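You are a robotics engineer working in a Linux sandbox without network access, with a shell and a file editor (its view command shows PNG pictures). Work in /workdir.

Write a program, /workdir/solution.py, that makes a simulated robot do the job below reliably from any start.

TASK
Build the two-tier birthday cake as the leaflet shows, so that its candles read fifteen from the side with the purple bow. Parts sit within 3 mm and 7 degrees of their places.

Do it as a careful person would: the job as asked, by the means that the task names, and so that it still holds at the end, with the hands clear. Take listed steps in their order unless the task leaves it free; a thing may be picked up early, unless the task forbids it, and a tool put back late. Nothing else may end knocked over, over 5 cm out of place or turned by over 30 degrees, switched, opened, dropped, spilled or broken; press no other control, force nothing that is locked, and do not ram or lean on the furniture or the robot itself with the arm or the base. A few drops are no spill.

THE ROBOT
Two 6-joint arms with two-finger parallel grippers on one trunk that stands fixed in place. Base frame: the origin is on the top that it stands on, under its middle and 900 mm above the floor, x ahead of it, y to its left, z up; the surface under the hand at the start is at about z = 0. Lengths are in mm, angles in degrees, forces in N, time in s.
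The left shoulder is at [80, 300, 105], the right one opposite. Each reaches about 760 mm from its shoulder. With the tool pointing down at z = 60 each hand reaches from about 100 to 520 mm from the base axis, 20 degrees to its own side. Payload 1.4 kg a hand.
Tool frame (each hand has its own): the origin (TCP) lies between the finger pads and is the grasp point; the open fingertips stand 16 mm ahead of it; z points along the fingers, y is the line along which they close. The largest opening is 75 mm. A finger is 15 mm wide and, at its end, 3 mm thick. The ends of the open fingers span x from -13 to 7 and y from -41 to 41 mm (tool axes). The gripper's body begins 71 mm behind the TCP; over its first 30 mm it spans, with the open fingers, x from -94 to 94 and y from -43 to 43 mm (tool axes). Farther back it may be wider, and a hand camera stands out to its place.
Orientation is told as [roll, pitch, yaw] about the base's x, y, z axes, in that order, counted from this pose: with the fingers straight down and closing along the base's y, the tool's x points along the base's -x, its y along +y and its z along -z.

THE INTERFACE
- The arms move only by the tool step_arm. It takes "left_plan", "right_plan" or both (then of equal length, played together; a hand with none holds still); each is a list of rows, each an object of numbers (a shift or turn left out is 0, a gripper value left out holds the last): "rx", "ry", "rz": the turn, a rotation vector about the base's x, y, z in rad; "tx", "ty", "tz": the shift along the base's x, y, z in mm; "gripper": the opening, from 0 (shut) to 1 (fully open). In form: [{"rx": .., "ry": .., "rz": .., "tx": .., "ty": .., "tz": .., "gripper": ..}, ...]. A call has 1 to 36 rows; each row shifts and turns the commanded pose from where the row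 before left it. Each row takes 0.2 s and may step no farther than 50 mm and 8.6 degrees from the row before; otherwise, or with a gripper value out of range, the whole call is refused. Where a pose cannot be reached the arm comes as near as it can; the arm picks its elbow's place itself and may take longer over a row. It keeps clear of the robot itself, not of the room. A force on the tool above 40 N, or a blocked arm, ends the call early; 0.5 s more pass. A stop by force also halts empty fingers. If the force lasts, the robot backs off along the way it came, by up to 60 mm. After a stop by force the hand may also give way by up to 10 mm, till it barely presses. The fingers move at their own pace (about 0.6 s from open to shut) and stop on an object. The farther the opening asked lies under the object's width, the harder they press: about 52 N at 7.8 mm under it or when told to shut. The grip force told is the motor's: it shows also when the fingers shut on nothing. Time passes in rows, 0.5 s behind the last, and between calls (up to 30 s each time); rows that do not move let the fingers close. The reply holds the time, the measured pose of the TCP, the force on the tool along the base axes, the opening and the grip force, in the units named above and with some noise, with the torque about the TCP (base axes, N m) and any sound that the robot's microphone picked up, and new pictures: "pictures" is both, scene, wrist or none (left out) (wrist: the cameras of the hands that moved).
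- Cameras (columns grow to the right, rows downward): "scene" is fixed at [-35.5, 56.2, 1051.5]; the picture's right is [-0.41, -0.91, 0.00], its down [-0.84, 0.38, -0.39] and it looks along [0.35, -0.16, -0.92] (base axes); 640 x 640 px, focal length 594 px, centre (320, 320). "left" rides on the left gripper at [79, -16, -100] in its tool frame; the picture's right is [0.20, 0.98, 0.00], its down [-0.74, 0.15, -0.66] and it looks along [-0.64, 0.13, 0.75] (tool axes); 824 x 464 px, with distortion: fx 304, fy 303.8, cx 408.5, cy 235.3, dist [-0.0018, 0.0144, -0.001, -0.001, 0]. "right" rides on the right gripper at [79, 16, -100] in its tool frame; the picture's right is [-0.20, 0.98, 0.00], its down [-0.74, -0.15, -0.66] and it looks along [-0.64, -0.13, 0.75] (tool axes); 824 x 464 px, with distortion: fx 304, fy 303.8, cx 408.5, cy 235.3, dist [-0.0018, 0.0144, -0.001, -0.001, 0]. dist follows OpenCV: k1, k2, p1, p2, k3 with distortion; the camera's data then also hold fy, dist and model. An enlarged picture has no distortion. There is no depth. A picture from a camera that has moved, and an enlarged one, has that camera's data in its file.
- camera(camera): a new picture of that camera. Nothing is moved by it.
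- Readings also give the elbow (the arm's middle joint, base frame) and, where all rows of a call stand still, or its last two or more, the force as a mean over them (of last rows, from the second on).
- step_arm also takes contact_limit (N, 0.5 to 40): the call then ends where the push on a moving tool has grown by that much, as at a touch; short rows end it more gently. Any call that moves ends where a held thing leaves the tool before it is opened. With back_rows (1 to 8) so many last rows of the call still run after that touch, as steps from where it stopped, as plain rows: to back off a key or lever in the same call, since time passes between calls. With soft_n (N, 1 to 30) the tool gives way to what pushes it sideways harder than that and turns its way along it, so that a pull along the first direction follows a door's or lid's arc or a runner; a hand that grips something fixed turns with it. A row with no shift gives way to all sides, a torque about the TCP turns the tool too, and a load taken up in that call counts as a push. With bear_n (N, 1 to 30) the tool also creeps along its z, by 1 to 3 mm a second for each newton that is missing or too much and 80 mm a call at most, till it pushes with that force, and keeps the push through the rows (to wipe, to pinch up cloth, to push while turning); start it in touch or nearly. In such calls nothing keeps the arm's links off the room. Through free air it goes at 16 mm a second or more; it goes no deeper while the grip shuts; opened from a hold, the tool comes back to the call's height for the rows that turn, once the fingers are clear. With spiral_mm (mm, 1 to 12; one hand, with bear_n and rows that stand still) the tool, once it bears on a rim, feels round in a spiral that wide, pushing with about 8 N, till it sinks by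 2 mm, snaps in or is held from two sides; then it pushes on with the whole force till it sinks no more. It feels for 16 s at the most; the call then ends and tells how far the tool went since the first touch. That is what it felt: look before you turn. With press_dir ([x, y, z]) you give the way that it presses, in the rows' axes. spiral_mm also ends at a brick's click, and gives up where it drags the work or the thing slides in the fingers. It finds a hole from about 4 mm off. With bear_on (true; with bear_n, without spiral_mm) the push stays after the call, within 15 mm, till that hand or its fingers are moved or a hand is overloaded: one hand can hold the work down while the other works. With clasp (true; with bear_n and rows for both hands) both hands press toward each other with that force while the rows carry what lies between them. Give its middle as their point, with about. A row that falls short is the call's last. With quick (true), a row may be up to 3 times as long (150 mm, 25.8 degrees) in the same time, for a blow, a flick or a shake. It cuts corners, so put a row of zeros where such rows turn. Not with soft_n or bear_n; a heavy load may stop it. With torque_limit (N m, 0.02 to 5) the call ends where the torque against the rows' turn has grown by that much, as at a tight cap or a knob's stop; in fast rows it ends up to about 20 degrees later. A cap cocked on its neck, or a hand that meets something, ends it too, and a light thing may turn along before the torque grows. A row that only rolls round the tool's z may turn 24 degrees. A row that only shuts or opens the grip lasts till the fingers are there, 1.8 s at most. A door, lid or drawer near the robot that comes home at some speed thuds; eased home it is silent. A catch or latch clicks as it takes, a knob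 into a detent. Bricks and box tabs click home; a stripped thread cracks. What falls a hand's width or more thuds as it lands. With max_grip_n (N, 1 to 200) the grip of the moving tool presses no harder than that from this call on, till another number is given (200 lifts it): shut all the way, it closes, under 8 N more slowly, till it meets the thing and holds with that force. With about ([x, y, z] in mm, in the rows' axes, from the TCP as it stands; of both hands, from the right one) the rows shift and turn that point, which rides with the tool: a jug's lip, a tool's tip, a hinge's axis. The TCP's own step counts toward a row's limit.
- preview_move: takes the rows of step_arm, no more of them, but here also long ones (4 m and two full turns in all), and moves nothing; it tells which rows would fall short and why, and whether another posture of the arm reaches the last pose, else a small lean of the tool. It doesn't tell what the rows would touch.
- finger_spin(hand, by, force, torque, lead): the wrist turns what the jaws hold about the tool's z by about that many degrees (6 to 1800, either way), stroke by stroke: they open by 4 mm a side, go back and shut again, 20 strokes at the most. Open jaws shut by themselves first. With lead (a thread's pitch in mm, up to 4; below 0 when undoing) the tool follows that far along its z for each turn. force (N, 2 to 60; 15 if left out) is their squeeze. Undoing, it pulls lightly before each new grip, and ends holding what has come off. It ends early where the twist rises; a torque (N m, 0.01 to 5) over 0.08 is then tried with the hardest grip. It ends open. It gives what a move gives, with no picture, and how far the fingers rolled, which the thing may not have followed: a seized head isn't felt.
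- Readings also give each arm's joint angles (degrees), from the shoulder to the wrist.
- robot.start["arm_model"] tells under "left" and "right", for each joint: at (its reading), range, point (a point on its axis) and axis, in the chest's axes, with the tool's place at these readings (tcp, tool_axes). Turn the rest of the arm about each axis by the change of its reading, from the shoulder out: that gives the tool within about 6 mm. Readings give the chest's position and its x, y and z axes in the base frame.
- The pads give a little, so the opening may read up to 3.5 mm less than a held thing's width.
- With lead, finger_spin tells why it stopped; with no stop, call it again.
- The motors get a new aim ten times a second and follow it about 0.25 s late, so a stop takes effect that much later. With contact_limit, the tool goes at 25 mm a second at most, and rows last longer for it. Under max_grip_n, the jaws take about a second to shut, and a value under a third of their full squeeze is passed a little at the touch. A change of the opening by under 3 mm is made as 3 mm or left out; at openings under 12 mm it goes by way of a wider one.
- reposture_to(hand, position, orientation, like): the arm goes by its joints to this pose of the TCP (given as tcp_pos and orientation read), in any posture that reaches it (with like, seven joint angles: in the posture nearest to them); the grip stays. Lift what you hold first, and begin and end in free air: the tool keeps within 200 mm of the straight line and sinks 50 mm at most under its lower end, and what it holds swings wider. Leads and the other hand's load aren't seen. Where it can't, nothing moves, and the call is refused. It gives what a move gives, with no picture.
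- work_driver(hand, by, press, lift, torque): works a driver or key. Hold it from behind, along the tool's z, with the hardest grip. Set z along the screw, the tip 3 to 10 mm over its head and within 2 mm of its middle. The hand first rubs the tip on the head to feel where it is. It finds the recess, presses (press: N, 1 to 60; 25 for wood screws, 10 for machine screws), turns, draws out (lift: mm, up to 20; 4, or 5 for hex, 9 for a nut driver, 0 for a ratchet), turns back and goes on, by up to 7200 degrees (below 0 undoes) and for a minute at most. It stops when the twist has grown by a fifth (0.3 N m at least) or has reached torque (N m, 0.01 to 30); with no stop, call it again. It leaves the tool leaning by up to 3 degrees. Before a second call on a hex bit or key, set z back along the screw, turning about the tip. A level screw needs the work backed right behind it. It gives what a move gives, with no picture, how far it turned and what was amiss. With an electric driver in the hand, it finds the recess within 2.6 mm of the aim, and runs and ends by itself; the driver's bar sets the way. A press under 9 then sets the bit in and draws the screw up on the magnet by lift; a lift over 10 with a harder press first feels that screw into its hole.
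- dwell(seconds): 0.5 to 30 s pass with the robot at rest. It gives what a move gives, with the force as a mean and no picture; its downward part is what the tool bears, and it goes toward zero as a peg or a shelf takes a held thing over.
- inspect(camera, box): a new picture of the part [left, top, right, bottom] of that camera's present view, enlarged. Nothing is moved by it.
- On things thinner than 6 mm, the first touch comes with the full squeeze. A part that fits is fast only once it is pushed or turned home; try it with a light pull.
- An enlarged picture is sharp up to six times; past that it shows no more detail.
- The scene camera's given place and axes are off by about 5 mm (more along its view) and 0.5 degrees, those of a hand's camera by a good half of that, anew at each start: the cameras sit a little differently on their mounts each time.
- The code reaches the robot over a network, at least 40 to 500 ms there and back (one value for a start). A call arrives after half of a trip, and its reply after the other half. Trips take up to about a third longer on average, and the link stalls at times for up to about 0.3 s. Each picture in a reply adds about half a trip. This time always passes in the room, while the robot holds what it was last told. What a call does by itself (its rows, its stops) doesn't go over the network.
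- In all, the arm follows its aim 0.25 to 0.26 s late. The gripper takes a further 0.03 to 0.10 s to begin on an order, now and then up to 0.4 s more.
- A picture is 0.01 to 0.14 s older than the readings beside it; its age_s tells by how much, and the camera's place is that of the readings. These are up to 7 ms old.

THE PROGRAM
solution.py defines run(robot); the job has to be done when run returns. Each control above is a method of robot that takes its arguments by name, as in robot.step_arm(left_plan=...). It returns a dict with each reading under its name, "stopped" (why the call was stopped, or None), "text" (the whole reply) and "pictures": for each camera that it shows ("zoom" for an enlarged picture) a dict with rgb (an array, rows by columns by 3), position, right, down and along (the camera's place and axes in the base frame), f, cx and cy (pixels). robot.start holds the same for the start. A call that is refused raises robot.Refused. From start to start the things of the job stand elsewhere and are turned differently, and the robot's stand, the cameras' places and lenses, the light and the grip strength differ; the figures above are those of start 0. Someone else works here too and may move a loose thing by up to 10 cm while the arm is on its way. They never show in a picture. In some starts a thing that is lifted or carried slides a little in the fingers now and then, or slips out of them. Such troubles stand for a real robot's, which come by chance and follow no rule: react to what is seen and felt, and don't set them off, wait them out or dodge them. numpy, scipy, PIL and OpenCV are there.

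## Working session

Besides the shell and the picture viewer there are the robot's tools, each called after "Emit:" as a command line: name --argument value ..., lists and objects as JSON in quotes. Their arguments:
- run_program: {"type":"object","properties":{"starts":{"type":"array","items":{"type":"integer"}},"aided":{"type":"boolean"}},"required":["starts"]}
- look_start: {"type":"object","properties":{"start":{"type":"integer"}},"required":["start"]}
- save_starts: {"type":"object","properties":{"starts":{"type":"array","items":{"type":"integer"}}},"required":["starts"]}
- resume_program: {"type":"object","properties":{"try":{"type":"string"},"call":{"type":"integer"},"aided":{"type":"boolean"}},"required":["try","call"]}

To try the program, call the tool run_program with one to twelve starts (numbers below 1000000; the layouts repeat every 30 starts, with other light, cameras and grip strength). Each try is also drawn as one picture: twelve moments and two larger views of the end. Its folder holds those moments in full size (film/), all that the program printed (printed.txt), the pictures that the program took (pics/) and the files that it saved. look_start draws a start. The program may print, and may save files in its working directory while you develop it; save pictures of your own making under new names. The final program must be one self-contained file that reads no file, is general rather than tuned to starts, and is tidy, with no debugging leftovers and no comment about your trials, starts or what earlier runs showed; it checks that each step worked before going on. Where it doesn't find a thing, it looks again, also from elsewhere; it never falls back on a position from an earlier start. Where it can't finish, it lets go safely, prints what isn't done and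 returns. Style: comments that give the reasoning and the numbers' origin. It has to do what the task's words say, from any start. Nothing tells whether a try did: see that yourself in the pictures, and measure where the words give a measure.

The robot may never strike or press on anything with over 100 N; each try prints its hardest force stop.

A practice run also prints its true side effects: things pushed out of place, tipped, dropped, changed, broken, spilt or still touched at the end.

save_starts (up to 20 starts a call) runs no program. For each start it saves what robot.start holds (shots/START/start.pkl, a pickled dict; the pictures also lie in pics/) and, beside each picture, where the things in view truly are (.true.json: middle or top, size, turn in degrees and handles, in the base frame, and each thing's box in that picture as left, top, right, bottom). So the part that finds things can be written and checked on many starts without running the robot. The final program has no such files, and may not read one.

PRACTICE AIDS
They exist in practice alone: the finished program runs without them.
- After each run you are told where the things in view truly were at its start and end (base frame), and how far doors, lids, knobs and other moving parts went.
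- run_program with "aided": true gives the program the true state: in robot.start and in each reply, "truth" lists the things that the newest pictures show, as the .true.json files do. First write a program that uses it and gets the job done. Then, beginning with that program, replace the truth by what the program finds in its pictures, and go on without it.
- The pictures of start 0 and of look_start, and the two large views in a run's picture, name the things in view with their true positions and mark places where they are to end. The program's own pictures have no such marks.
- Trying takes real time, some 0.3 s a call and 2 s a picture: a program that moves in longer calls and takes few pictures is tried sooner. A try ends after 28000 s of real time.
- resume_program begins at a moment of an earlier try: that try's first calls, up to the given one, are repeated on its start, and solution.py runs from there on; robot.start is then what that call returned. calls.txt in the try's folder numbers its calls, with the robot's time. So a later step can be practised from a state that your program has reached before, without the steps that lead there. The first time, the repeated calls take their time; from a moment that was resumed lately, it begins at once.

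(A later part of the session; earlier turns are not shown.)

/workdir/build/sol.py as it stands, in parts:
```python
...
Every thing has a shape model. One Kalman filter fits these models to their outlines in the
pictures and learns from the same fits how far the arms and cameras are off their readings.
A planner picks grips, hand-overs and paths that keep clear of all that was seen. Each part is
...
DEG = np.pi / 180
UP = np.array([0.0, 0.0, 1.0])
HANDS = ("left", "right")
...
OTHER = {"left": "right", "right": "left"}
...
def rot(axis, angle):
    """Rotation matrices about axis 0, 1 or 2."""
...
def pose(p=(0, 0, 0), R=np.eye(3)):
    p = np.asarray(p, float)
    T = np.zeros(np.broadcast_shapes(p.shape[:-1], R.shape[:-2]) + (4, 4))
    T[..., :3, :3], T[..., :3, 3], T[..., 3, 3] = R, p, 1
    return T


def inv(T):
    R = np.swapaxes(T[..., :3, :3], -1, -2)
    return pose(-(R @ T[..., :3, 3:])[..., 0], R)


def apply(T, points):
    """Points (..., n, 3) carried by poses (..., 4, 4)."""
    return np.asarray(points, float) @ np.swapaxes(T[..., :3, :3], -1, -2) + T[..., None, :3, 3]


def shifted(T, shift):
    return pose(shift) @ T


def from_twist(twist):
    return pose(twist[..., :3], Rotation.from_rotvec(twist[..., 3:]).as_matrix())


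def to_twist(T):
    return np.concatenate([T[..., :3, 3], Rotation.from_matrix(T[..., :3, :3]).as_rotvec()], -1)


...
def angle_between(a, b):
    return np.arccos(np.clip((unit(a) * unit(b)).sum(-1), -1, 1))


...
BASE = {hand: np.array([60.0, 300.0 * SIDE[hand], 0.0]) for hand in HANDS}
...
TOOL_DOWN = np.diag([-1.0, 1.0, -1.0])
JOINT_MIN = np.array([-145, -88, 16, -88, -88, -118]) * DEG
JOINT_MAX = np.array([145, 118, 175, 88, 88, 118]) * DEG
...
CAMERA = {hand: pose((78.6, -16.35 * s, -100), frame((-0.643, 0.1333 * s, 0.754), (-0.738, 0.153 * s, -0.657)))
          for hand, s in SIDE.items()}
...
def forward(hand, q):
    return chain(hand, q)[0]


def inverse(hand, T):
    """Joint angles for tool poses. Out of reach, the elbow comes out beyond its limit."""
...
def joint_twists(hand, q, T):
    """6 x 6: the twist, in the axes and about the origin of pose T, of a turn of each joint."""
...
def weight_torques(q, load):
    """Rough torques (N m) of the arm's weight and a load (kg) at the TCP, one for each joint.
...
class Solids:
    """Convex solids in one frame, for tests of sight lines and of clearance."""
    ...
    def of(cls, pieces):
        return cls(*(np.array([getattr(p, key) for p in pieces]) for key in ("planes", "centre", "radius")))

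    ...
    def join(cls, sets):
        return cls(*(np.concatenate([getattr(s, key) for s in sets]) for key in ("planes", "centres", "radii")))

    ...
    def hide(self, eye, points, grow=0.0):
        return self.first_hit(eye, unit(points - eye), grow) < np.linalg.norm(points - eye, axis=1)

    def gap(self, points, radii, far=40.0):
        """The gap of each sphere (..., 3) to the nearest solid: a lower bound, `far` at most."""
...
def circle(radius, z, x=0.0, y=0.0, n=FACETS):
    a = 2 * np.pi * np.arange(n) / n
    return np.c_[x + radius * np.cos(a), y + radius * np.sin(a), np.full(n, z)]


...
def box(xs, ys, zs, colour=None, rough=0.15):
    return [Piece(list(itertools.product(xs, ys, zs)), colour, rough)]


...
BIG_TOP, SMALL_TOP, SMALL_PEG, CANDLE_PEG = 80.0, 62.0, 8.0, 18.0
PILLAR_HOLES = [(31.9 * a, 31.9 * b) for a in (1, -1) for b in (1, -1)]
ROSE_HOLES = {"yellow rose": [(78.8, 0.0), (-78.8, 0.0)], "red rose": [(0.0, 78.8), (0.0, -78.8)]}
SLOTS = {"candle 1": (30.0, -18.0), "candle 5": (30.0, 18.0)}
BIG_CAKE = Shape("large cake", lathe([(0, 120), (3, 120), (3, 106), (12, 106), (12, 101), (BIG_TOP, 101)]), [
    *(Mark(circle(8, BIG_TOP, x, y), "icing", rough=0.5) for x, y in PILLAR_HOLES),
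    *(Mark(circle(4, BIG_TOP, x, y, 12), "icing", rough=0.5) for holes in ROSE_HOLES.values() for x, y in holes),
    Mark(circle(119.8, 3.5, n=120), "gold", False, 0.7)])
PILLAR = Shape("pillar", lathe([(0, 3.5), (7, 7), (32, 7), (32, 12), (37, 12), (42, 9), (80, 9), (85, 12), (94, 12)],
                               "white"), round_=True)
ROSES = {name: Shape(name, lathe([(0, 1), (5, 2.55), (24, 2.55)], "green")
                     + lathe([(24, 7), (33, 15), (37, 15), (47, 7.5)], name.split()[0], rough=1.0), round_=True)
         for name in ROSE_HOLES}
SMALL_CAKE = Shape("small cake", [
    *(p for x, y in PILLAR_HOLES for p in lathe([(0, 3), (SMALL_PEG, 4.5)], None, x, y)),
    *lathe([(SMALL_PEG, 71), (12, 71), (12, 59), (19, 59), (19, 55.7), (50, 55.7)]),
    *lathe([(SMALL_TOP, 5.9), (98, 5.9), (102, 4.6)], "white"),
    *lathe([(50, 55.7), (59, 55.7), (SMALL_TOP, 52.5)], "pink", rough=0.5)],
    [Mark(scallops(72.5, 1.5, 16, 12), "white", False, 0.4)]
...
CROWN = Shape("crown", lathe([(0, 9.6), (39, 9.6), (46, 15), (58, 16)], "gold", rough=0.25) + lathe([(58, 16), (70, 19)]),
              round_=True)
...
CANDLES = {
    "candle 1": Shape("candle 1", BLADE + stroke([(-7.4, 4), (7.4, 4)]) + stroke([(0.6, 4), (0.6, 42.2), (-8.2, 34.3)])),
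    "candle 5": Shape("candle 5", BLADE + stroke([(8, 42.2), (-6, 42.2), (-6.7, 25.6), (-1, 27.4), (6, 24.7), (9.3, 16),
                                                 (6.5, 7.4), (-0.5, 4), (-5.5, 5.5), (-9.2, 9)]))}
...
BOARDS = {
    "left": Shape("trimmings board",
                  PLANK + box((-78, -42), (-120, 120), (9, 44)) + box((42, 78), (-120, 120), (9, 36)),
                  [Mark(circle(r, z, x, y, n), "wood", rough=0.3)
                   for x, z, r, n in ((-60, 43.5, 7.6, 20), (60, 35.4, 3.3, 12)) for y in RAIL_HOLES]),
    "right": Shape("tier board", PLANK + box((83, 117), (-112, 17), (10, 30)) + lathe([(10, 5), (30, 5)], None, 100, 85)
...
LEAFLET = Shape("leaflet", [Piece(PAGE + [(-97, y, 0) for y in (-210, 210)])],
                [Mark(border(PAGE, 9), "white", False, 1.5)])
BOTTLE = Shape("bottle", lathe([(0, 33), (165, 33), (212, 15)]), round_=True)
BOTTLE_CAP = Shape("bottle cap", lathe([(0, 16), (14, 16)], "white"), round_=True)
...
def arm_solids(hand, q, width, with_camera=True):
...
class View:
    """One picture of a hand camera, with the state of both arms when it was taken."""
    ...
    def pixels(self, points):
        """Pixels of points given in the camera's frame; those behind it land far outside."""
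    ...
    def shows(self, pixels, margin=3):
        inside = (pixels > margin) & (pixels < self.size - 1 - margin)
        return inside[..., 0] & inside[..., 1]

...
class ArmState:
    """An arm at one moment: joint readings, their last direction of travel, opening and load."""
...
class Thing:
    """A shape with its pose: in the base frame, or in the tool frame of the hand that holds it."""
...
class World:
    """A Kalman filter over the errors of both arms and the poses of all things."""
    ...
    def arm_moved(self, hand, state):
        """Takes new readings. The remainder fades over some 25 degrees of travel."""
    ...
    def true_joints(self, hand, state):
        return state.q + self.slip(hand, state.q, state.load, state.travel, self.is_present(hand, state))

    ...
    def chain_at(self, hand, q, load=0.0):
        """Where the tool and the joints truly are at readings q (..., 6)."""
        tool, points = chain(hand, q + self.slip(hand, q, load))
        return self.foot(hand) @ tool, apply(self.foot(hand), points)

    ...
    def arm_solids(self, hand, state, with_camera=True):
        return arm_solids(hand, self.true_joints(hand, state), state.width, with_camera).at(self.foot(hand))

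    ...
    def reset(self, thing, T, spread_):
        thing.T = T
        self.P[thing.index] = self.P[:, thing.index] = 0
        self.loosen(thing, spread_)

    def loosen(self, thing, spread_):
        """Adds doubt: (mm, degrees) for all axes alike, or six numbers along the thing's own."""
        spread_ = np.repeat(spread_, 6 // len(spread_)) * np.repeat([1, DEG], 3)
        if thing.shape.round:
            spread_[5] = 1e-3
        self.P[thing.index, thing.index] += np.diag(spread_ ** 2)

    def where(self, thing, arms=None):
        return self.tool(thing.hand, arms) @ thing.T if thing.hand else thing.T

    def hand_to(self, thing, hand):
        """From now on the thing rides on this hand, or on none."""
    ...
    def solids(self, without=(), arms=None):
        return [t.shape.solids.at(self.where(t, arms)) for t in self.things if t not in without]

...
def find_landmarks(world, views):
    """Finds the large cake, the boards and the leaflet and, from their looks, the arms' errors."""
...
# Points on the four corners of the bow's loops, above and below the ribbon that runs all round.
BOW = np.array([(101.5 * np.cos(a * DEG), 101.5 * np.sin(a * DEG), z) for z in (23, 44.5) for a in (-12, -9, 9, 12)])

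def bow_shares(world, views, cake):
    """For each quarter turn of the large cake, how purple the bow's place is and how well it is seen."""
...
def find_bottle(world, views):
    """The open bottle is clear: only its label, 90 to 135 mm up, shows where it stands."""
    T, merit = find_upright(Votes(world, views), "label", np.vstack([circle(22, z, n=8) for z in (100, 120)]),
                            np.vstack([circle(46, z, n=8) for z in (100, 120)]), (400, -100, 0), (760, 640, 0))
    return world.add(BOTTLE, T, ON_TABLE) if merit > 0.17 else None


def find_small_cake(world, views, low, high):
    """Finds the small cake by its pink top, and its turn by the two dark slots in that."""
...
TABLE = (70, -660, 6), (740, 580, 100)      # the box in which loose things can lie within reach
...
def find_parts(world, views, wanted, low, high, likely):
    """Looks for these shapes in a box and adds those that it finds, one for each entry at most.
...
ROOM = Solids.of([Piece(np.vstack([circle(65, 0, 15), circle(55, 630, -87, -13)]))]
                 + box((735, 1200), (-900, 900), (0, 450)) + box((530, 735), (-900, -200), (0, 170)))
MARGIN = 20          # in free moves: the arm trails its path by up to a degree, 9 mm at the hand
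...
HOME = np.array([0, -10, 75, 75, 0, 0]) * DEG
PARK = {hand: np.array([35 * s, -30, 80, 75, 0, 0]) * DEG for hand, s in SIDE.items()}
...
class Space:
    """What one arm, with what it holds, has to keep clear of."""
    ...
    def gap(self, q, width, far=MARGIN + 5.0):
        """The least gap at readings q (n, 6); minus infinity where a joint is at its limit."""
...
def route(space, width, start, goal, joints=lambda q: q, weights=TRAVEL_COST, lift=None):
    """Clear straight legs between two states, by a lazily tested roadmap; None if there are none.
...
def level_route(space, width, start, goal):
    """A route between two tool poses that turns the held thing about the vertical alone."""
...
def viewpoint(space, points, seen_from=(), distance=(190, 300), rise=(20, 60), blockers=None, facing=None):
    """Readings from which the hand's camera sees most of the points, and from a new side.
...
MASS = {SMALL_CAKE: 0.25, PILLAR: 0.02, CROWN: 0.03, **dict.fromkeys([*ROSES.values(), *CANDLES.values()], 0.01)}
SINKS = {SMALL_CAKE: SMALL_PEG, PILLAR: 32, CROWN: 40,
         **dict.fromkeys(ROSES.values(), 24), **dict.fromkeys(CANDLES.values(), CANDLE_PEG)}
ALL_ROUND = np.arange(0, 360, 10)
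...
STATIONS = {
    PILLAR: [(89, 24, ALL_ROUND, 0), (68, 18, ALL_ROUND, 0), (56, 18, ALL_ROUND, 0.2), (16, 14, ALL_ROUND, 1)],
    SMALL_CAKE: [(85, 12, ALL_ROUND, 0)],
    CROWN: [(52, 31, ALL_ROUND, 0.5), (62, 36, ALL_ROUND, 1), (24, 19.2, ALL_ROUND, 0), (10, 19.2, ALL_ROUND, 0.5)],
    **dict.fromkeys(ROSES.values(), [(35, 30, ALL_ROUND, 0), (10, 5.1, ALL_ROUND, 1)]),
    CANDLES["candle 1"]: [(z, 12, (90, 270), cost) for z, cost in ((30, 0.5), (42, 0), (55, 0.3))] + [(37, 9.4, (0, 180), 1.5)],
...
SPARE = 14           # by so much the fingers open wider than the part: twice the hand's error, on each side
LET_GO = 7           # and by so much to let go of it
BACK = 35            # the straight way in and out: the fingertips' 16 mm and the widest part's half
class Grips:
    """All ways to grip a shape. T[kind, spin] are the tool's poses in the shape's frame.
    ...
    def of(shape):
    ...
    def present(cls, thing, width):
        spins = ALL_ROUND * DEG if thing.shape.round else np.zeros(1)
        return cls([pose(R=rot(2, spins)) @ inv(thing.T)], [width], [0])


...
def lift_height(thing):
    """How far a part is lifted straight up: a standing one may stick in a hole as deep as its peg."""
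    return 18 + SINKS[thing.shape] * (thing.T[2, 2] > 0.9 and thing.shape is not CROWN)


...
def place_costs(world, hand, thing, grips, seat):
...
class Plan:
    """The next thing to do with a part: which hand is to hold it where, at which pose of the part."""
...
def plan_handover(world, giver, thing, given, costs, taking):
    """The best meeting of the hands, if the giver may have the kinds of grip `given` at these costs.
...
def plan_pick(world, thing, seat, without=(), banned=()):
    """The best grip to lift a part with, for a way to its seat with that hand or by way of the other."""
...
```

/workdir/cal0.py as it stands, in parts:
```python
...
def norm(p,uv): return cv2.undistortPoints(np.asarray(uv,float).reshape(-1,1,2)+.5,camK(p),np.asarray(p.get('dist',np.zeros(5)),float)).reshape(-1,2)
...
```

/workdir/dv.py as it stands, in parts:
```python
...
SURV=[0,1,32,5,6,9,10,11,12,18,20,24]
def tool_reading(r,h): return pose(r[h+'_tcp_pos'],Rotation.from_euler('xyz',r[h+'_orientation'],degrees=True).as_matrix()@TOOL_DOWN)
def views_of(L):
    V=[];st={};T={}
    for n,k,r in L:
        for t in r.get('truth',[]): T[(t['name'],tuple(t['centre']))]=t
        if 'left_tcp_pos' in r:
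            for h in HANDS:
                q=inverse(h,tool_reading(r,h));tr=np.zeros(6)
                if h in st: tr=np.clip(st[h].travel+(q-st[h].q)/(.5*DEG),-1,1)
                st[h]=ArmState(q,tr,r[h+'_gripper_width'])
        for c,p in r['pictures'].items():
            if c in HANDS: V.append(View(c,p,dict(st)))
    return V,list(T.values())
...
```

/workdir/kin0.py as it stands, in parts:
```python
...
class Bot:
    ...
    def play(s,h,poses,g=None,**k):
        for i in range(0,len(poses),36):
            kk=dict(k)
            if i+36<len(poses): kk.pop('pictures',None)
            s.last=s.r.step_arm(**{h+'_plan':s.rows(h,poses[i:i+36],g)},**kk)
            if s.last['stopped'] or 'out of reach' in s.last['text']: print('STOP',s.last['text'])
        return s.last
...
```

```bash
cd /workdir && sed -i 's/for z in (23, 44.5) for a/for z in (26, 42) for a/' src/d_find.py && cat > src/f_move.py <<'E'
# ---------------------------------------------------------------- moving

class Setback(Exception):
    """A step did not work. What follows is to look again and plan anew."""


# A joint stays put till its aim is this far ahead (measured in slow to-and-fro moves), and a
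# load pulls it down by SAG for each N m.
FRICTION = np.array([0.4, 0.6, 0.85, 0.9, 0.8, 0.7]) * DEG
SAG = np.array([0.7, 0.7, 0.7, 3.0, 3.0, 3.0]) * DEG
JOINT_SETS = [list(s) for n in (1, 2, 3, 6) for s in itertools.combinations(range(6), n)]


def tool_reading(reply, hand):
    R = Rotation.from_euler("xyz", reply[hand + "_orientation"], degrees=True).as_matrix()
    return pose(reply[hand + "_tcp_pos"], R @ TOOL_DOWN)


def steps_of(poses):
    """The shifts and turns, in the base's axes, that lead from each pose to the next."""
    turns = Rotation.from_matrix(poses[1:, :3, :3] @ poses[:-1, :3, :3].transpose(0, 2, 1)).as_rotvec()
    return np.hstack([np.diff(poses[:, :3, 3], axis=0), turns])


def rows_needed(steps):
    """In rows of 47 mm and 8.2 degrees: a little under the interface's limits."""
    return np.maximum(np.linalg.norm(steps[:, :3], axis=1) / 47, np.linalg.norm(steps[:, 3:], axis=1) / (8.2 * DEG))


class Arm:
    """One arm: it turns wanted joint readings into rows, and makes up for the joints' friction."""

    def __init__(self, rig, hand):
        self.rig, self.hand, self.aim = rig, hand, tool_reading(rig.robot.start, hand)
        self.lead, self.travel, self.bias = np.zeros(6), np.zeros(6), np.zeros(6)

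    @property
    def state(self):
        return self.rig.world.arms[self.hand]

    @property
    def tool(self):
        return self.rig.world.tool(self.hand)

    def send(self, steps, width=None, **options):
        for first in range(0, len(steps), 36):
            rows = [dict(zip(("tx", "ty", "tz", "rx", "ry", "rz"), map(float, step))) for step in steps[first:first + 36]]
            if width is not None:
                rows[0]["gripper"] = float(np.clip(width / 75, 0, 1))
            reply = self.rig.robot.step_arm(**{self.hand + "_plan": rows}, **options)
            self.rig.read(reply)
            if reply["stopped"] or "out of reach" in reply["text"]:
                self.aim, self.lead, self.bias = tool_reading(reply, self.hand), np.zeros(6), np.zeros(6)
                raise Setback(f"the {self.hand} arm stopped: {reply['stopped'] or 'out of reach'}")

    def follow(self, path, width=None, rest=1):
        """Goes through readings, a row for each, with each joint's aim ahead by its friction."""
        aims, before = [], self.state.q
        for q in path:
            self.lead = np.clip(self.lead + (q - before) / (0.1 * DEG), -1, 1)
            self.travel = np.clip(self.travel + (q - before) / (0.5 * DEG), -1, 1)
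            sag = SAG * (weight_torques(q, self.state.load) - weight_torques(q, 0))
            aims.append(np.clip(q + FRICTION * self.lead + self.bias - sag, JOINT_MIN + DEG, JOINT_MAX - DEG))
            before = q
        poses = np.concatenate([self.aim[None], forward(self.hand, np.array(aims))])
        steps = steps_of(poses)
        parts = np.maximum(np.ceil(rows_needed(steps)), 1).astype(int)
        self.aim = poses[-1]
        self.send(np.vstack([np.repeat(steps / parts[:, None], parts, axis=0), np.zeros((rest, 6))]), width)

    def run_legs(self, legs, width=None, pace=1.0):
        """Follows a route, easing into and out of each leg so that no corner is cut."""
        path = []
        for leg in legs:
            count = max(1.5 * rows_needed(steps_of(forward(self.hand, leg))).max() * (len(leg) - 1),
                        np.abs(leg[-1] - leg[0]).max() / (8 * DEG))
            u = np.linspace(0, 1, int(count / pace) + 3)[1:]
            at = (u - 0.5 * np.sin(2 * np.pi * u) / (2 * np.pi)) * (len(leg) - 1)
            path += list(np.array([np.interp(at, range(len(leg)), joint) for joint in leg.T]).T)
        self.follow(path, width)

    def readings_for(self, tool):
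        """The readings at a nearby pose of the tool, with the play that the way there takes up."""
        world, q = self.rig.world, self.state.q
        for _ in range(2):
            q = world.readings_for(self.hand, tool, self.state.load,
                                   np.clip(self.travel + (q - self.state.q) / (0.5 * DEG), -1, 1), 1)
        return q

    def slide(self, goal, width=None, step=9.0, rest=1):
        """Takes the tool straight to a pose, `step` mm a row."""
        start = self.tool
        twist = to_twist(inv(start) @ goal)
        count = int(max(np.linalg.norm(twist[:3]), 200 * np.linalg.norm(twist[3:])) / step) + 1
        self.follow(self.readings_for(start @ from_twist(np.linspace(0, 1, count + 1)[1:, None] * twist)), width, rest=rest)

    def settle(self, goal, point, within, tries=5):
        """Corrects the tool's pose till a point on it is `within` of its goal, and thrice that upward.

        A joint that is moved lands some 0.2 degrees off, so the fewest that will do are moved.
        """
        weights = np.array([1, 1, 1 / 3, 25, 25, 25])
        for _ in range(tries):
            here, there = (pose(apply(T, point[None])[0]) for T in (self.tool, goal))
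            miss = weights * steps_of(np.array([self.tool @ pose(point), goal @ pose(point)]))[0]
            if np.linalg.norm(miss) < within:
                return
            J = weights[:, None] * joint_twists(self.hand, self.rig.world.true_joints(self.hand, self.state), here)
            fits = [(s, np.linalg.lstsq(J[:, s], miss, rcond=None)[0]) for s in JOINT_SETS]
            moved, change = min(fits, key=lambda f: ((J[:, f[0]] @ f[1] - miss) ** 2).sum()
                                + (0.12 * DEG) ** 2 * (J[:, f[0]] ** 2).sum() + 100 * (f[1] ** 2).sum())
            wanted = self.state.q.copy()
            wanted[moved] += change
            self.lead = 0.3 * self.lead
            self.lead[moved] = np.sign(change)
            self.follow([wanted])
            self.bias += np.clip(0.5 * (wanted - self.state.q), -0.3 * DEG, 0.3 * DEG)

    def grip(self, width, force=None):
        """Sets the opening. With a force, the fingers shut on what lies between them."""
        self.send(np.zeros((6 if force else 2, 6)), width, **({"max_grip_n": force} if force else {}))


class Rig:
    """Both arms with their cameras, and the filter that they feed."""

    def __init__(self, robot):
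        self.robot, self.arms = robot, {}
        self.world = World({hand: ArmState(inverse(hand, tool_reading(robot.start, hand)), np.zeros(6),
                                           robot.start[hand + "_gripper_width"]) for hand in HANDS})
        self.arms = {hand: Arm(self, hand) for hand in HANDS}
        self.views = [View(hand, robot.start["pictures"][hand], self.world.arms) for hand in HANDS]

    def read(self, reply):
        for hand, arm in self.arms.items():
            load = sum(MASS[t.shape] for t in self.world.things if t.hand == hand)
            self.world.arm_moved(hand, ArmState(inverse(hand, tool_reading(reply, hand)), arm.travel,
                                                reply[hand + "_gripper_width"], load))

    def picture(self, hand):
        reply = self.robot.camera(camera=hand)
        self.read(reply)
        self.views = self.views[-35:] + [View(hand, reply["pictures"][hand], self.world.arms)]
        return self.views[-1]

    def space(self, hand, extra=()):
        other = OTHER[hand]
        return Space(self.world, hand, others=[self.world.arm_solids(other, self.world.arms[other]), *extra])

    def go(self, hand, q, width=None, extra=(), ask=True):
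        """Takes an arm to readings q by a clear route; if need be, the other arm makes way."""
        arm = self.arms[hand]
        level = any(t.hand == hand and t.shape is SMALL_CAKE for t in self.world.things)
        space, wide = self.space(hand, extra), max(arm.state.width, width or 0)
        alone = Space(self.world, hand, others=list(extra))
        if ask and space.gap(q[None], wide)[0] < alone.gap(q[None], wide, MARGIN)[0] - 2:
            self.make_way(OTHER[hand], extra)
            return self.go(hand, q, width, extra, False)
        legs = (level_route(space, wide, arm.tool, self.world.chain_at(hand, q, space.load)[0]) if level
                else route(space, wide, arm.state.q, q))
        if legs is None and ask:
            self.make_way(OTHER[hand], extra)
            return self.go(hand, q, width, extra, False)
        if legs is None:
            raise Setback(f"no clear route for the {hand} arm")
        arm.run_legs(legs, width, 0.5 if level else 1)

    def make_way(self, hand, extra=()):
        if not any(t.hand == hand for t in self.world.things):
            self.go(hand, PARK[hand], extra=extra, ask=False)
E
cat > src/g_job.py <<'E'
# ---------------------------------------------------------------- the job

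# Postures (degrees) that show the table from many sides and with all joints well turned, so that
# the arms' errors can be told apart. They and the ways between them keep the hand above the
# height of the cakes, and away from the far side, where tall things stand.
SURVEY = {
    "right": [(26, -2, 106, 78, -65, 22), (43, 8, 80, 74, -19, 98), (14, -31, 110, 75, -52, 100), (-5, -48, 120, 78, -48, 61),
              (34, -37, 99, 76, 26, -49), (-9, -42, 79, 72, 39, -110), (-48, -5, 77, 72, -3, -109), (-10, -16, 83, 79, 54, -56)],
    "left": [(-33, -46, 122, 79, 73, -42), (-34, -39, 82, 80, 56, -96), (-10, -13, 92, 81, 31, -88), (-16, -14, 67, 60, 5, -106),
             (21, 14, 48, 77, 5, -111), (-38, 14, 65, 79, -14, 6), (-40, -6, 61, 78, -32, 71), (-21, -20, 53, 68, 20, 110),
             (-10, 8, 74, 80, -46, 94), (13, 1, 91, 75, -42, 100), (3, -26, 91, 79, -59, 55)]}
PARTS = [*CANDLES.values(), *2 * list(ROSES.values()), *4 * [PILLAR], CROWN]
UNSEEN = Solids.of(box((150, 760), (-700, 700), (0, 112)))      # where parts may stand that are not yet found
GRIP_FORCE = {SMALL_CAKE: 45}
FITS = 0.55          # the share of an outline that has to be found; wrong poses come to under 0.5


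class Job:
    def __init__(self, robot):
        self.rig = Rig(robot)
        self.world, self.arms = self.rig.world, self.rig.arms
        self.cake, self.seated = None, {}

    def named(self, shape):
        return [t for t in self.world.things if t.shape is shape]

    # -- looking

    def look(self, hand, *things):
        """Takes a picture and learns from it. Gives the share of each thing's outline that is found."""
        view, shares = self.rig.picture(hand), []
        for landmark in [self.cake] + [t for board in BOARDS.values() for t in self.named(board)]:
            if landmark not in things:
                self.world.measure(view, landmark, need=0.65)
        for thing in things:
            lines = self.world.measure(view, thing, need=FITS)
            shares.append(np.nan if lines is None else lines.share)
        return shares

    def view_from(self, hand, points, seen_from=(), extra=(), without=(), **options):
        """Moves a hand's camera to where it sees the points."""
        other = self.world.arm_solids(OTHER[hand], self.world.arms[OTHER[hand]])
        blockers = Solids.join(self.world.solids(without) + [other] + [s for s in extra if s is not UNSEEN])
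        for q in viewpoint(self.rig.space(hand, extra), points, seen_from, blockers=blockers, **options)[:2]:
            try:
                self.rig.go(hand, q, 10, extra, ask=False)
                return True
            except Setback as setback:
                print(setback)
        return False

    def survey(self):
        def visit(hand, q, width=2):
            self.arms[hand].run_legs([np.linspace(self.arms[hand].state.q, q, 60)], width)

        for hand in HANDS:
            visit(hand, HOME)
            self.rig.picture(hand)
            visit(hand, PARK[hand])
        for hand, postures in SURVEY.items():
            visit(hand, HOME)
            for q in postures:
                visit(hand, np.array(q) * DEG)
                self.rig.picture(hand)
            visit(hand, HOME)
            visit(hand, PARK[hand])
        self.cake = find_landmarks(self.world, self.rig.views)
        find_bottle(self.world, self.rig.views)
        find_small_cake(self.world, self.rig.views, (100, -620, 0), (520, 200, 24))

    def cover(self, low, high, most):
        """Takes pictures of those places in a box that fewer than four views show, `most` at most."""
        points = np.stack(np.meshgrid(np.arange(low[0], high[0], 25), np.arange(low[1], high[1], 25), 24.0), -1).reshape(-1, 3)
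        points = points[Solids.join(self.world.solids() + [ROOM]).gap(points, 0) > 8]
        points = points[np.min([np.linalg.norm(points - base, axis=1) for base in BASE.values()], axis=0) > 100]
        eyes, seen = [], []
        for k in range(len(self.rig.views) + most):
            if k >= len(self.rig.views):
                lack = np.maximum(4 - np.sum(seen, axis=0), 0) ** 2
                near = np.linalg.norm(points[:, None] - points, axis=-1) < 130
                worst = (near @ lack).argmax()
                which = near[worst] & (lack > 0)
                hand = "left" if points[worst, 1] > -60 else "right"
                before = [eye for eye, shown in zip(eyes, seen) if shown[which].mean() > 0.5]
                if lack[which].sum() < 30 or not self.view_from(hand, points[which], before, [UNSEEN], distance=(260, 400), rise=(35, 80)):
                    return
                self.look(hand)
            view = self.rig.views[min(k, len(self.rig.views) - 1)]
            camera = self.world.camera(view)
            eyes.append(camera[:3, 3])
            seen.append(view.shows(view.pixels(apply(inv(camera), points))) & ~self.world.blockers(view).hide(eyes[-1], points))

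    def find_bow(self):
        """Turns the large cake's frame so that its x axis points at the bow."""
        for attempt in range(4):
            shares, seen = bow_shares(self.world, self.rig.views, self.cake)
            open_ = (shares > 0.05) | (seen < 0.6)
            if shares.max() > 0.4 or open_.sum() == 1:
                side = shares.argmax() if shares.max() > 0.4 else open_.argmax()
                self.world.reset(self.cake, self.cake.T @ pose(R=rot(2, side * np.pi / 2)), (0.7, 0.7, 0.2, 0.1, 0.1, 0.4))
                return
            # Of the sides that may have it, the one nearest to the robot is the easiest to see.
            sides = [self.cake.T @ pose(R=rot(2, k * np.pi / 2)) for k in np.flatnonzero(open_)]
            side = sorted(sides, key=lambda T: T[0, 0])[attempt // 2 % len(sides)]
            hand = "left" if side[1, 0] > -0.5 else "right"
            points = apply(side, BOW * (1.03, 1.03, 1))
            if self.view_from(hand, points, extra=[UNSEEN], facing=side[:3, 0], rise=(30, 65)):
                self.look(hand)
        raise Setback("the bow is not to be seen")

    def seats(self):
        """The leaflet's steps in order, each a list of shapes with their places."""
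        big = self.cake.T
        small = self.named(SMALL_CAKE)[0].T
        return [[(PILLAR, big @ pose((x, y, BIG_TOP - SINKS[PILLAR]))) for x, y in PILLAR_HOLES],
                [(ROSES[name], big @ pose((x, y, BIG_TOP - 24))) for name, holes in ROSE_HOLES.items() for x, y in holes],
                [(SMALL_CAKE, big @ pose((0, 0, 142 - SMALL_PEG)))],
                [(CROWN, small @ pose((0, 0, SMALL_TOP)))],
                [(CANDLES[name], small @ pose((x, y, SMALL_TOP - CANDLE_PEG))) for name, (x, y) in SLOTS.items()]]

    # -- gripping

    def take(self, thing, plan):
        """Grips a part where it lies, or from the other hand."""
        hand, giver, arm = plan.hand, thing.hand, self.arms[plan.hand]

        def tool(back):
            return self.world.where(thing) @ plan.grip @ pose((0, 0, -back))

        self.rig.go(hand, self.world.readings_for(hand, tool(BACK)), plan.width + SPARE, ask=giver is None)
        for back in (BACK / 2, 0):
            before = tool(0)
            if not self.look(hand, thing)[0] >= FITS:
                raise Setback(f"the {thing.shape.name} is not where it was")
            arm.slide(tool(back), plan.width + SPARE)
            arm.settle(tool(back), np.zeros(3), 2.5 if back else 1.3, 3)
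        arm.grip(0, GRIP_FORCE.get(thing.shape, 25))
        if not plan.width - 6 < arm.state.width < plan.width + 5:
            print("width", arm.state.width, plan.width)
        self.world.hand_to(thing, hand)
        self.world.loosen(thing, (1.5, 4))
        if giver:
            self.let_go(giver)
        else:
            arm.slide(shifted(arm.tool, lift_height(Thing(thing.shape, self.world.where(thing))) * UP))
        self.look(hand, thing)

    def let_go(self, hand):
        arm = self.arms[hand]
        arm.grip(arm.state.width + LET_GO + 2)
        arm.slide(arm.tool @ pose((0, 0, -BACK)))

    def hand_over(self, thing, plan):
        giver = thing.hand
        self.rig.go(giver, self.world.readings_for(giver, plan.at @ inv(thing.T)))
        self.look(giver, thing)
        self.take(thing, plan)

    def put(self, thing, seat_of, spin):
        """Lowers a held part into its seat, watched by both cameras."""
        hand, arm, depth = thing.hand, self.arms[thing.hand], SINKS[thing.shape]
        base = self.cake if thing.shape not in (CROWN, *CANDLES.values()) else self.named(SMALL_CAKE)[0]
        watcher = OTHER[hand]

        def tool(height):
            seat = seat_of() @ pose(R=rot(2, spin))
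            return shifted(seat, height * UP) @ inv(thing.T)

        def height():
            return self.world.where(thing)[2, 3] - seat_of()[2, 3]

        poses = [tool(depth + 18), tool(0), tool(0) @ pose((0, 0, -BACK))]
        states = [ArmState(self.world.readings_for(hand, T), 0, arm.state.width + LET_GO) for T in poses]
        points = apply(shifted(seat_of(), (depth + 4) * UP), thing.shape.skin)
        self.rig.go(hand, self.world.readings_for(hand, tool(depth + 18), MASS[thing.shape]))
        self.view_from(watcher, points, [apply(poses[1], CAMERA[hand][None, :3, 3])[0]],
                       [self.world.arm_solids(hand, state) for state in states], [thing], rise=(15, 50))
        self.world.loosen(thing, (1, 3))
        self.look(watcher, base, thing)
        self.look(hand, base, thing)
        tip = thing.T[:3, 3]
        arm.slide(tool(depth + 5))
        for attempt in range(6):
            arm.settle(tool(depth + 4), tip, 1.5, 3)
            self.look(watcher, base, thing)
            self.look(hand, base, thing)
            arm.settle(tool(depth + 3), tip, 0.7)
            arm.slide(tool(depth - 7), step=3)
            print("poke", round(height() - depth, 1), (self.world.where(thing)[:2, 3] - seat_of()[:2, 3]).round(1))
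            if height() < depth - 3.5:
                break
            arm.slide(tool(depth + 4))
            self.world.loosen(thing, (0.7, 2))
        else:
            raise Setback(f"the {thing.shape.name} does not find its hole")
        for _ in range(3):
            arm.slide(tool(-2), step=6)
            print("down", round(height(), 1), (self.world.where(thing)[:2, 3] - seat_of()[:2, 3]).round(1))
            if height() < 1.5:
                break
        self.world.hand_to(thing, None)
        self.let_go(hand)
        self.world.loosen(thing, (2, 4))
        shares = self.look(watcher, base, thing)[1], self.look(hand, base, thing)[1]
        off = inv(seat_of()) @ thing.T
        print("placed", np.round(shares, 2), off[:3, 3].round(1), round(angle_between(off[:3, 2], UP) / DEG, 1))

    def bring(self, thing, plan, seat_of):
        self.take(thing, plan)
        for _ in range(3):
            hand, held = thing.hand, Grips.present(thing, self.arms[thing.hand].state.width)
            costs = place_costs(self.world, hand, thing, held, seat_of())[0]
            if costs.min() < np.inf:
                return self.put(thing, seat_of, ALL_ROUND[costs.argmin()] * DEG)
            taking = place_costs(self.world, OTHER[hand], thing, Grips.of(thing.shape), seat_of()).min(1)
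            plan = plan_handover(self.world, hand, thing, held, np.zeros(1), taking)[1]
            if plan.hand is None:
                raise Setback("no hand-over")
            self.hand_over(thing, plan)

    def prepare(self):
        self.survey()
        self.find_bow()
        self.cover((110, -620), (400, -100), 3)
        self.cover((150, -50), (690, 500), 3)
        find_parts(self.world, self.rig.views, PARTS, *TABLE, self.named(BOARDS["right"])[0].T[None, :3, :3])

    def build(self):
        for step in range(5):
            order = sorted(range(len(self.seats()[step])), key=lambda k: -np.linalg.norm(self.seats()[step][k][1][:3, 3] - BASE["left"]))
            for k in order:
                if (step, k) in self.seated:
                    continue
                shape, seat = self.seats()[step][k]
                plans = [(plan_pick(self.world, t, seat), t) for t in self.named(shape) if t not in self.seated.values()]
                plan, thing = min(plans, key=lambda p: p[0].cost, default=(Plan(), None))
                print(shape.name, round(plan.cost, 1), plan.hand, plan.width)
                if plan.hand:
                    self.bring(thing, plan, lambda: self.seats()[step][k][1])
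                    self.seated[step, k] = thing


def run(robot):
    job = Job(robot)
    job.prepare()
    job.build()
E
cat > exp/tail.py <<'E'


# ======================================================== development tail
import os, pickle, time, traceback, builtins, sys
NAMES={'pillar':'white cake pillar','red rose':'red rose pick','yellow rose':'yellow rose pick','crown':'gold crown topper','candle 1':'purple one candle','candle 5':'purple five candle','small cake':'small pink cake','large cake':'large pink cake'}
np.set_printoptions(linewidth=200,suppress=True,precision=2)
class Log:
    def __init__(s,robot): s.r=robot;s.start=robot.start;s.Refused=robot.Refused;s.L=[('start',{},s.slim(robot.start))];s.t=robot.start['time'];s.n0=0;s.truth=[]
    def slim(s,r): return dict(r,pictures={c:{k:v for k,v in p.items() if k!='rgb'} for c,p in r['pictures'].items()})
    def __getattr__(s,n):
        if n.startswith('__'): raise AttributeError(n)
        def f(**k):
            r=getattr(s.r,n)(**k);s.L.append((n,k,s.slim(r)));s.t=r.get('time',s.t)
            if r['pictures']: s.truth=r.get('truth',[]);s.npic=s.__dict__.get('npic',0)+1
            return r
        return f
LOG=None
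def print(*a):
    with open('log.txt','a') as f: builtins.print(f'[{len(LOG.L)-1+LOG.n0} t{LOG.t:.0f} c{time.process_time():.0f}]',*a,file=f)
SHAPES={x.name:x for x in (BIG_CAKE,LEAFLET,*BOARDS.values(),*STATIONS,BOTTLE,BOTTLE_CAP)}
CLASSES={c.__name__:c for c in (Job,Rig,Arm,World,Thing,View,ArmState,Plan,Solids,Lines)}
class Pk(pickle.Pickler):
    def persistent_id(s,o):
        if isinstance(o,Shape): return 'S'+o.name
        if isinstance(o,Log): return 'R'
        if isinstance(o,type) and CLASSES.get(o.__name__) is o: return 'C'+o.__name__
class Un(pickle.Unpickler):
    def persistent_load(s,p): return SHAPES[p[1:]] if p[0]=='S' else CLASSES[p[1:]] if p[0]=='C' else LOG
def dump(o,f):
    with open(f,'wb') as h: Pk(h).dump(o)
def checkpoint(job):
    n=len(LOG.L)-1+LOG.n0;v=job.rig.views;job.rig.views=v if not job.seated else v[-4:];dump(job,f'ck{n}.pkl');job.rig.views=v;print('checkpoint',n)
_measure=World.measure
SEEN=[]
def measure(self,view,thing,guess=None,need=0.5):
    l=_measure(self,view,thing,guess,need)
    if getattr(view,'verbose',False) and thing.shape.name in NAMES:
        T=self.where(thing,view.arms);c=(T@thing.shape.middle)[:3,3];tt=[t for t in LOG.truth if t['name']==NAMES[thing.shape.name]];e=''
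        if tt:
            t=min(tt,key=lambda t:np.linalg.norm(c-t['centre']));e=f"err {(c-t['centre']).round(1)} tilt {np.arccos(min(1,T[2,2]))/DEG:.0f}/{t['tilt']}"
        if l is not None and (thing.shape is not BIG_CAKE or l.share<.65):
            print('  see',view.hand[0],thing.shape.name,thing.hand or '',f'{l.share:.2f} n{l.count}/{l.whole} s{l.surprise:.1f}',(l.twist*[1,1,1,57,57,57]).round(1),e)
            if thing.shape is not BIG_CAKE: save_crop(view,l)
    return l
def save_crop(view,l,size=200):
    lo=l.pixels.min(0);hi=l.pixels.max(0);c=(lo+hi)/2;w=(hi-lo).max()*.65+14;s=size/(2*w)
    M=np.array([[s,0,size/2-s*c[0]],[0,s,size/2-s*c[1]]]);im=cv2.warpAffine(view.rgb,M,(size,size),flags=cv2.INTER_CUBIC)
    for p,t in zip(l.pixels,l.trust):
        a=M@np.r_[p,1];cv2.circle(im,(int(a[0]*16),int(a[1]*16)),13,(0,255,0) if t>.6 else (255,0,255),-1,cv2.LINE_AA,4)
    os.makedirs('crops',exist_ok=True);cv2.imwrite(f'crops/{len(LOG.L)-1+LOG.n0:04d}_{len(os.listdir("crops")):03d}_{view.hand[0]}_{l.share*100:.0f}.jpg',im[...,::-1])
World.measure=measure
_look=Job.look
def look(self,hand,*things):
    p=self.rig.picture
    def picture(h):
        v=p(h);v.verbose=True;return v
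    self.rig.picture=picture
    try: return _look(self,hand,*things)
    finally: del self.rig.picture;self.rig.views[-1].verbose=False
Job.look=look
_bring=Job.bring
def bring(self,*a):
    checkpoint(self);return _bring(self,*a)
Job.bring=bring
_run=run
def run(robot):
    global LOG
    LOG=Log(robot)
    try:
        if RESUME:
            LOG.n0=RESUME[1];job=Un(open(f'/workdir/runs/{RESUME[0]}/ck{RESUME[1]}.pkl','rb')).load();job.build()
        else: _run(LOG)
    except Exception: print(traceback.format_exc());builtins.print(traceback.format_exc()[-300:])
    finally: pickle.dump(LOG.L,open('log.pkl','wb'))
E
cat > build.py <<'E'
import glob,sys,os
s='\n\n'.join(open(f).read() for f in sorted(glob.glob('/workdir/src/*.py')))
os.makedirs('/workdir/build',exist_ok=True)
if not os.path.exists('/workdir/build/sol.py') or open('/workdir/build/sol.py').read()!=s: open('/workdir/build/sol.py','w').write(s)
if sys.argv[0].endswith('build.py'):
    if 'final' in sys.argv: open('/workdir/solution.py','w').write(s)
    if 'dev' in sys.argv:
        r=(sys.argv[2],int(sys.argv[3])) if len(sys.argv)>3 else None
        open('/workdir/solution.py','w').write('import os\nos.environ["OPENBLAS_NUM_THREADS"]="1"\n'+s+f'\nRESUME={r!r}\n'+open('/workdir/exp/tail.py').read())
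E
python3 build.py dev; python3 -c "
import ast;ast.parse(open('solution.py').read())"; cat surv.py | head -60; python3 - <<'E'
import pickle
L=pickle.load(open('/workdir/runs/010_start10/log.pkl','rb'))
for n,k,r in L:
    if n=='camera': print(n,k,list(r.keys()));break
E
```

```text
from kin0 import *
np.set_printoptions(linewidth=200,suppress=True)
rng=np.random.default_rng(3)
def safe(h,q):
    H=hull(h,q);H=np.concatenate([H,(fk(h,q)[0]+fk(h,q)[1]@np.array([-44,0,-166.]))[...,None,:]],-2)
    need=np.where(H[...,0]>520,310,np.where(H[...,0]>440,230,190))
    return (H[...,2]>need).all(-1)&(np.hypot(H[...,0]+20,H[...,1]).min(-1)>130)&(H[...,0].min(-1)>20)&((H[...,1]*SG[h]).min(-1)>-60)
def cover(h,q,X):
    p,R=fk(h,q);c=p+R@CAMP[h];w=X[None]-c[:,None];v=np.einsum('nji,nkj->nki',R@CAMR[h],w);d=np.linalg.norm(w,axis=2)
    u=v[...,0]/v[...,2]*304+408;vv=v[...,1]/v[...,2]*304+235
    ok=(v[...,2]>0)&(u>25)&(u<800)&(vv>15)&(vv<445)&(vv<175+np.maximum(abs(u-408)-35,0)*1.1)
    el=-w[...,2]/d
    return ok*np.clip((el-.5)/.35,0,1)*np.clip(400/d,0,1),c
for h,N,reg in (("left",11,(120,720,-60,540)),("right",8,(80,420,-640,-80))):
    q=rng.uniform(LO+7*D,HI-7*D,(300000,6));q[:,0]*=.42;q=q[q[:,3]>.5];q=q[safe(h,q)][:6000]
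    g=np.stack(np.meshgrid(np.linspace(*reg[:2],13),np.linspace(*reg[2:],13),[20]),-1).reshape(-1,3)
    g=g[np.linalg.norm(g[:,:2]-BASE[h][:2],axis=1)>110]
    ck=np.stack(np.meshgrid([190,270,350],[-200,-110,-20,70],[80]),-1).reshape(-1,3)
    X=np.r_[g,ck];wt=np.r_[np.ones(len(g)),np.ones(len(ck))*5]
    C,c=cover(h,q,X);sel=list(rng.choice(len(q),N))
    for it in range(5):
        for k in range(N):
            o=[s for i,s in enumerate(sel) if i!=k];S=C[o].sum(0)
            sc=((1-np.exp(-(S+C)/1.8))*wt).sum(1)
            sc-=sum(6*np.exp(-np.linalg.norm(c-c[s],axis=1)**2/100**2)+1.2*np.exp(-((q[:,5]-q[s,5])/.6)**2)+.8*np.exp(-((q[:,4]-q[s,4])/.4)**2) for s in o)
            sel[k]=sc.argmax()
    import itertools
    home=np.array([0,-10,75,75,0,0])*D;Q=np.r_[[home],q[sel]];M=np.abs((Q[:,None]-Q[None])*[1.5,1.5,1.5,1,1,1]).max(-1)
    for i in range(len(Q)):
        for j in range(len(Q)): M[i,j]+=9*(not safe(h,Q[i]+(Q[j]-Q[i])*np.linspace(0,1,25)[:,None]).all())
    cost=lambda p:M[0,p[0]]+M[p[-1],0]+sum(M[a,b] for a,b in zip(p,p[1:]));best=list(range(1,N+1))
    for it in range(60000):
        i,j=sorted(rng.integers(0,N+1,2));p=best[:i]+best[i:j][::-1]+best[j:]
        if cost(p)<cost(best)+rng.exponential(.5*(1-it/60000)): best=p
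    print(h,M[0,best[0]]+M[best[-1],0]+sum(M[a,b] for a,b in zip(best,best[1:])),np.round(Q[list(best)]/D).astype(int).tolist());print(np.round(c[sel][np.array(best)-1]).astype(int).tolist())
    n=(C[sel]>.15).sum(0);print(np.bincount(n[:len(g)]),n[len(g):])
camera {'camera': 'scene'} ['stopped', 'text', 'taken', 'truth', 'pictures']
```

```bash
cd /workdir && ls && wc -l src/*.py exp/tail.py build.py
```

```text
__pycache__
build
build.py
cal0.py
cal1.py
dv.py
exp
fitk.py
g0.py
kin0.py
mont.py
pics
rect.py
runs
shots
solution.py
src
start0
surv.py
tmp
tr.py
   178 src/a_geo.py
   231 src/b_shapes.py
   430 src/c_vision.py
   318 src/d_find.py
   315 src/e_plan.py
   170 src/f_move.py
   246 src/g_job.py
    74 exp/tail.py
     9 build.py
  1971 total
```

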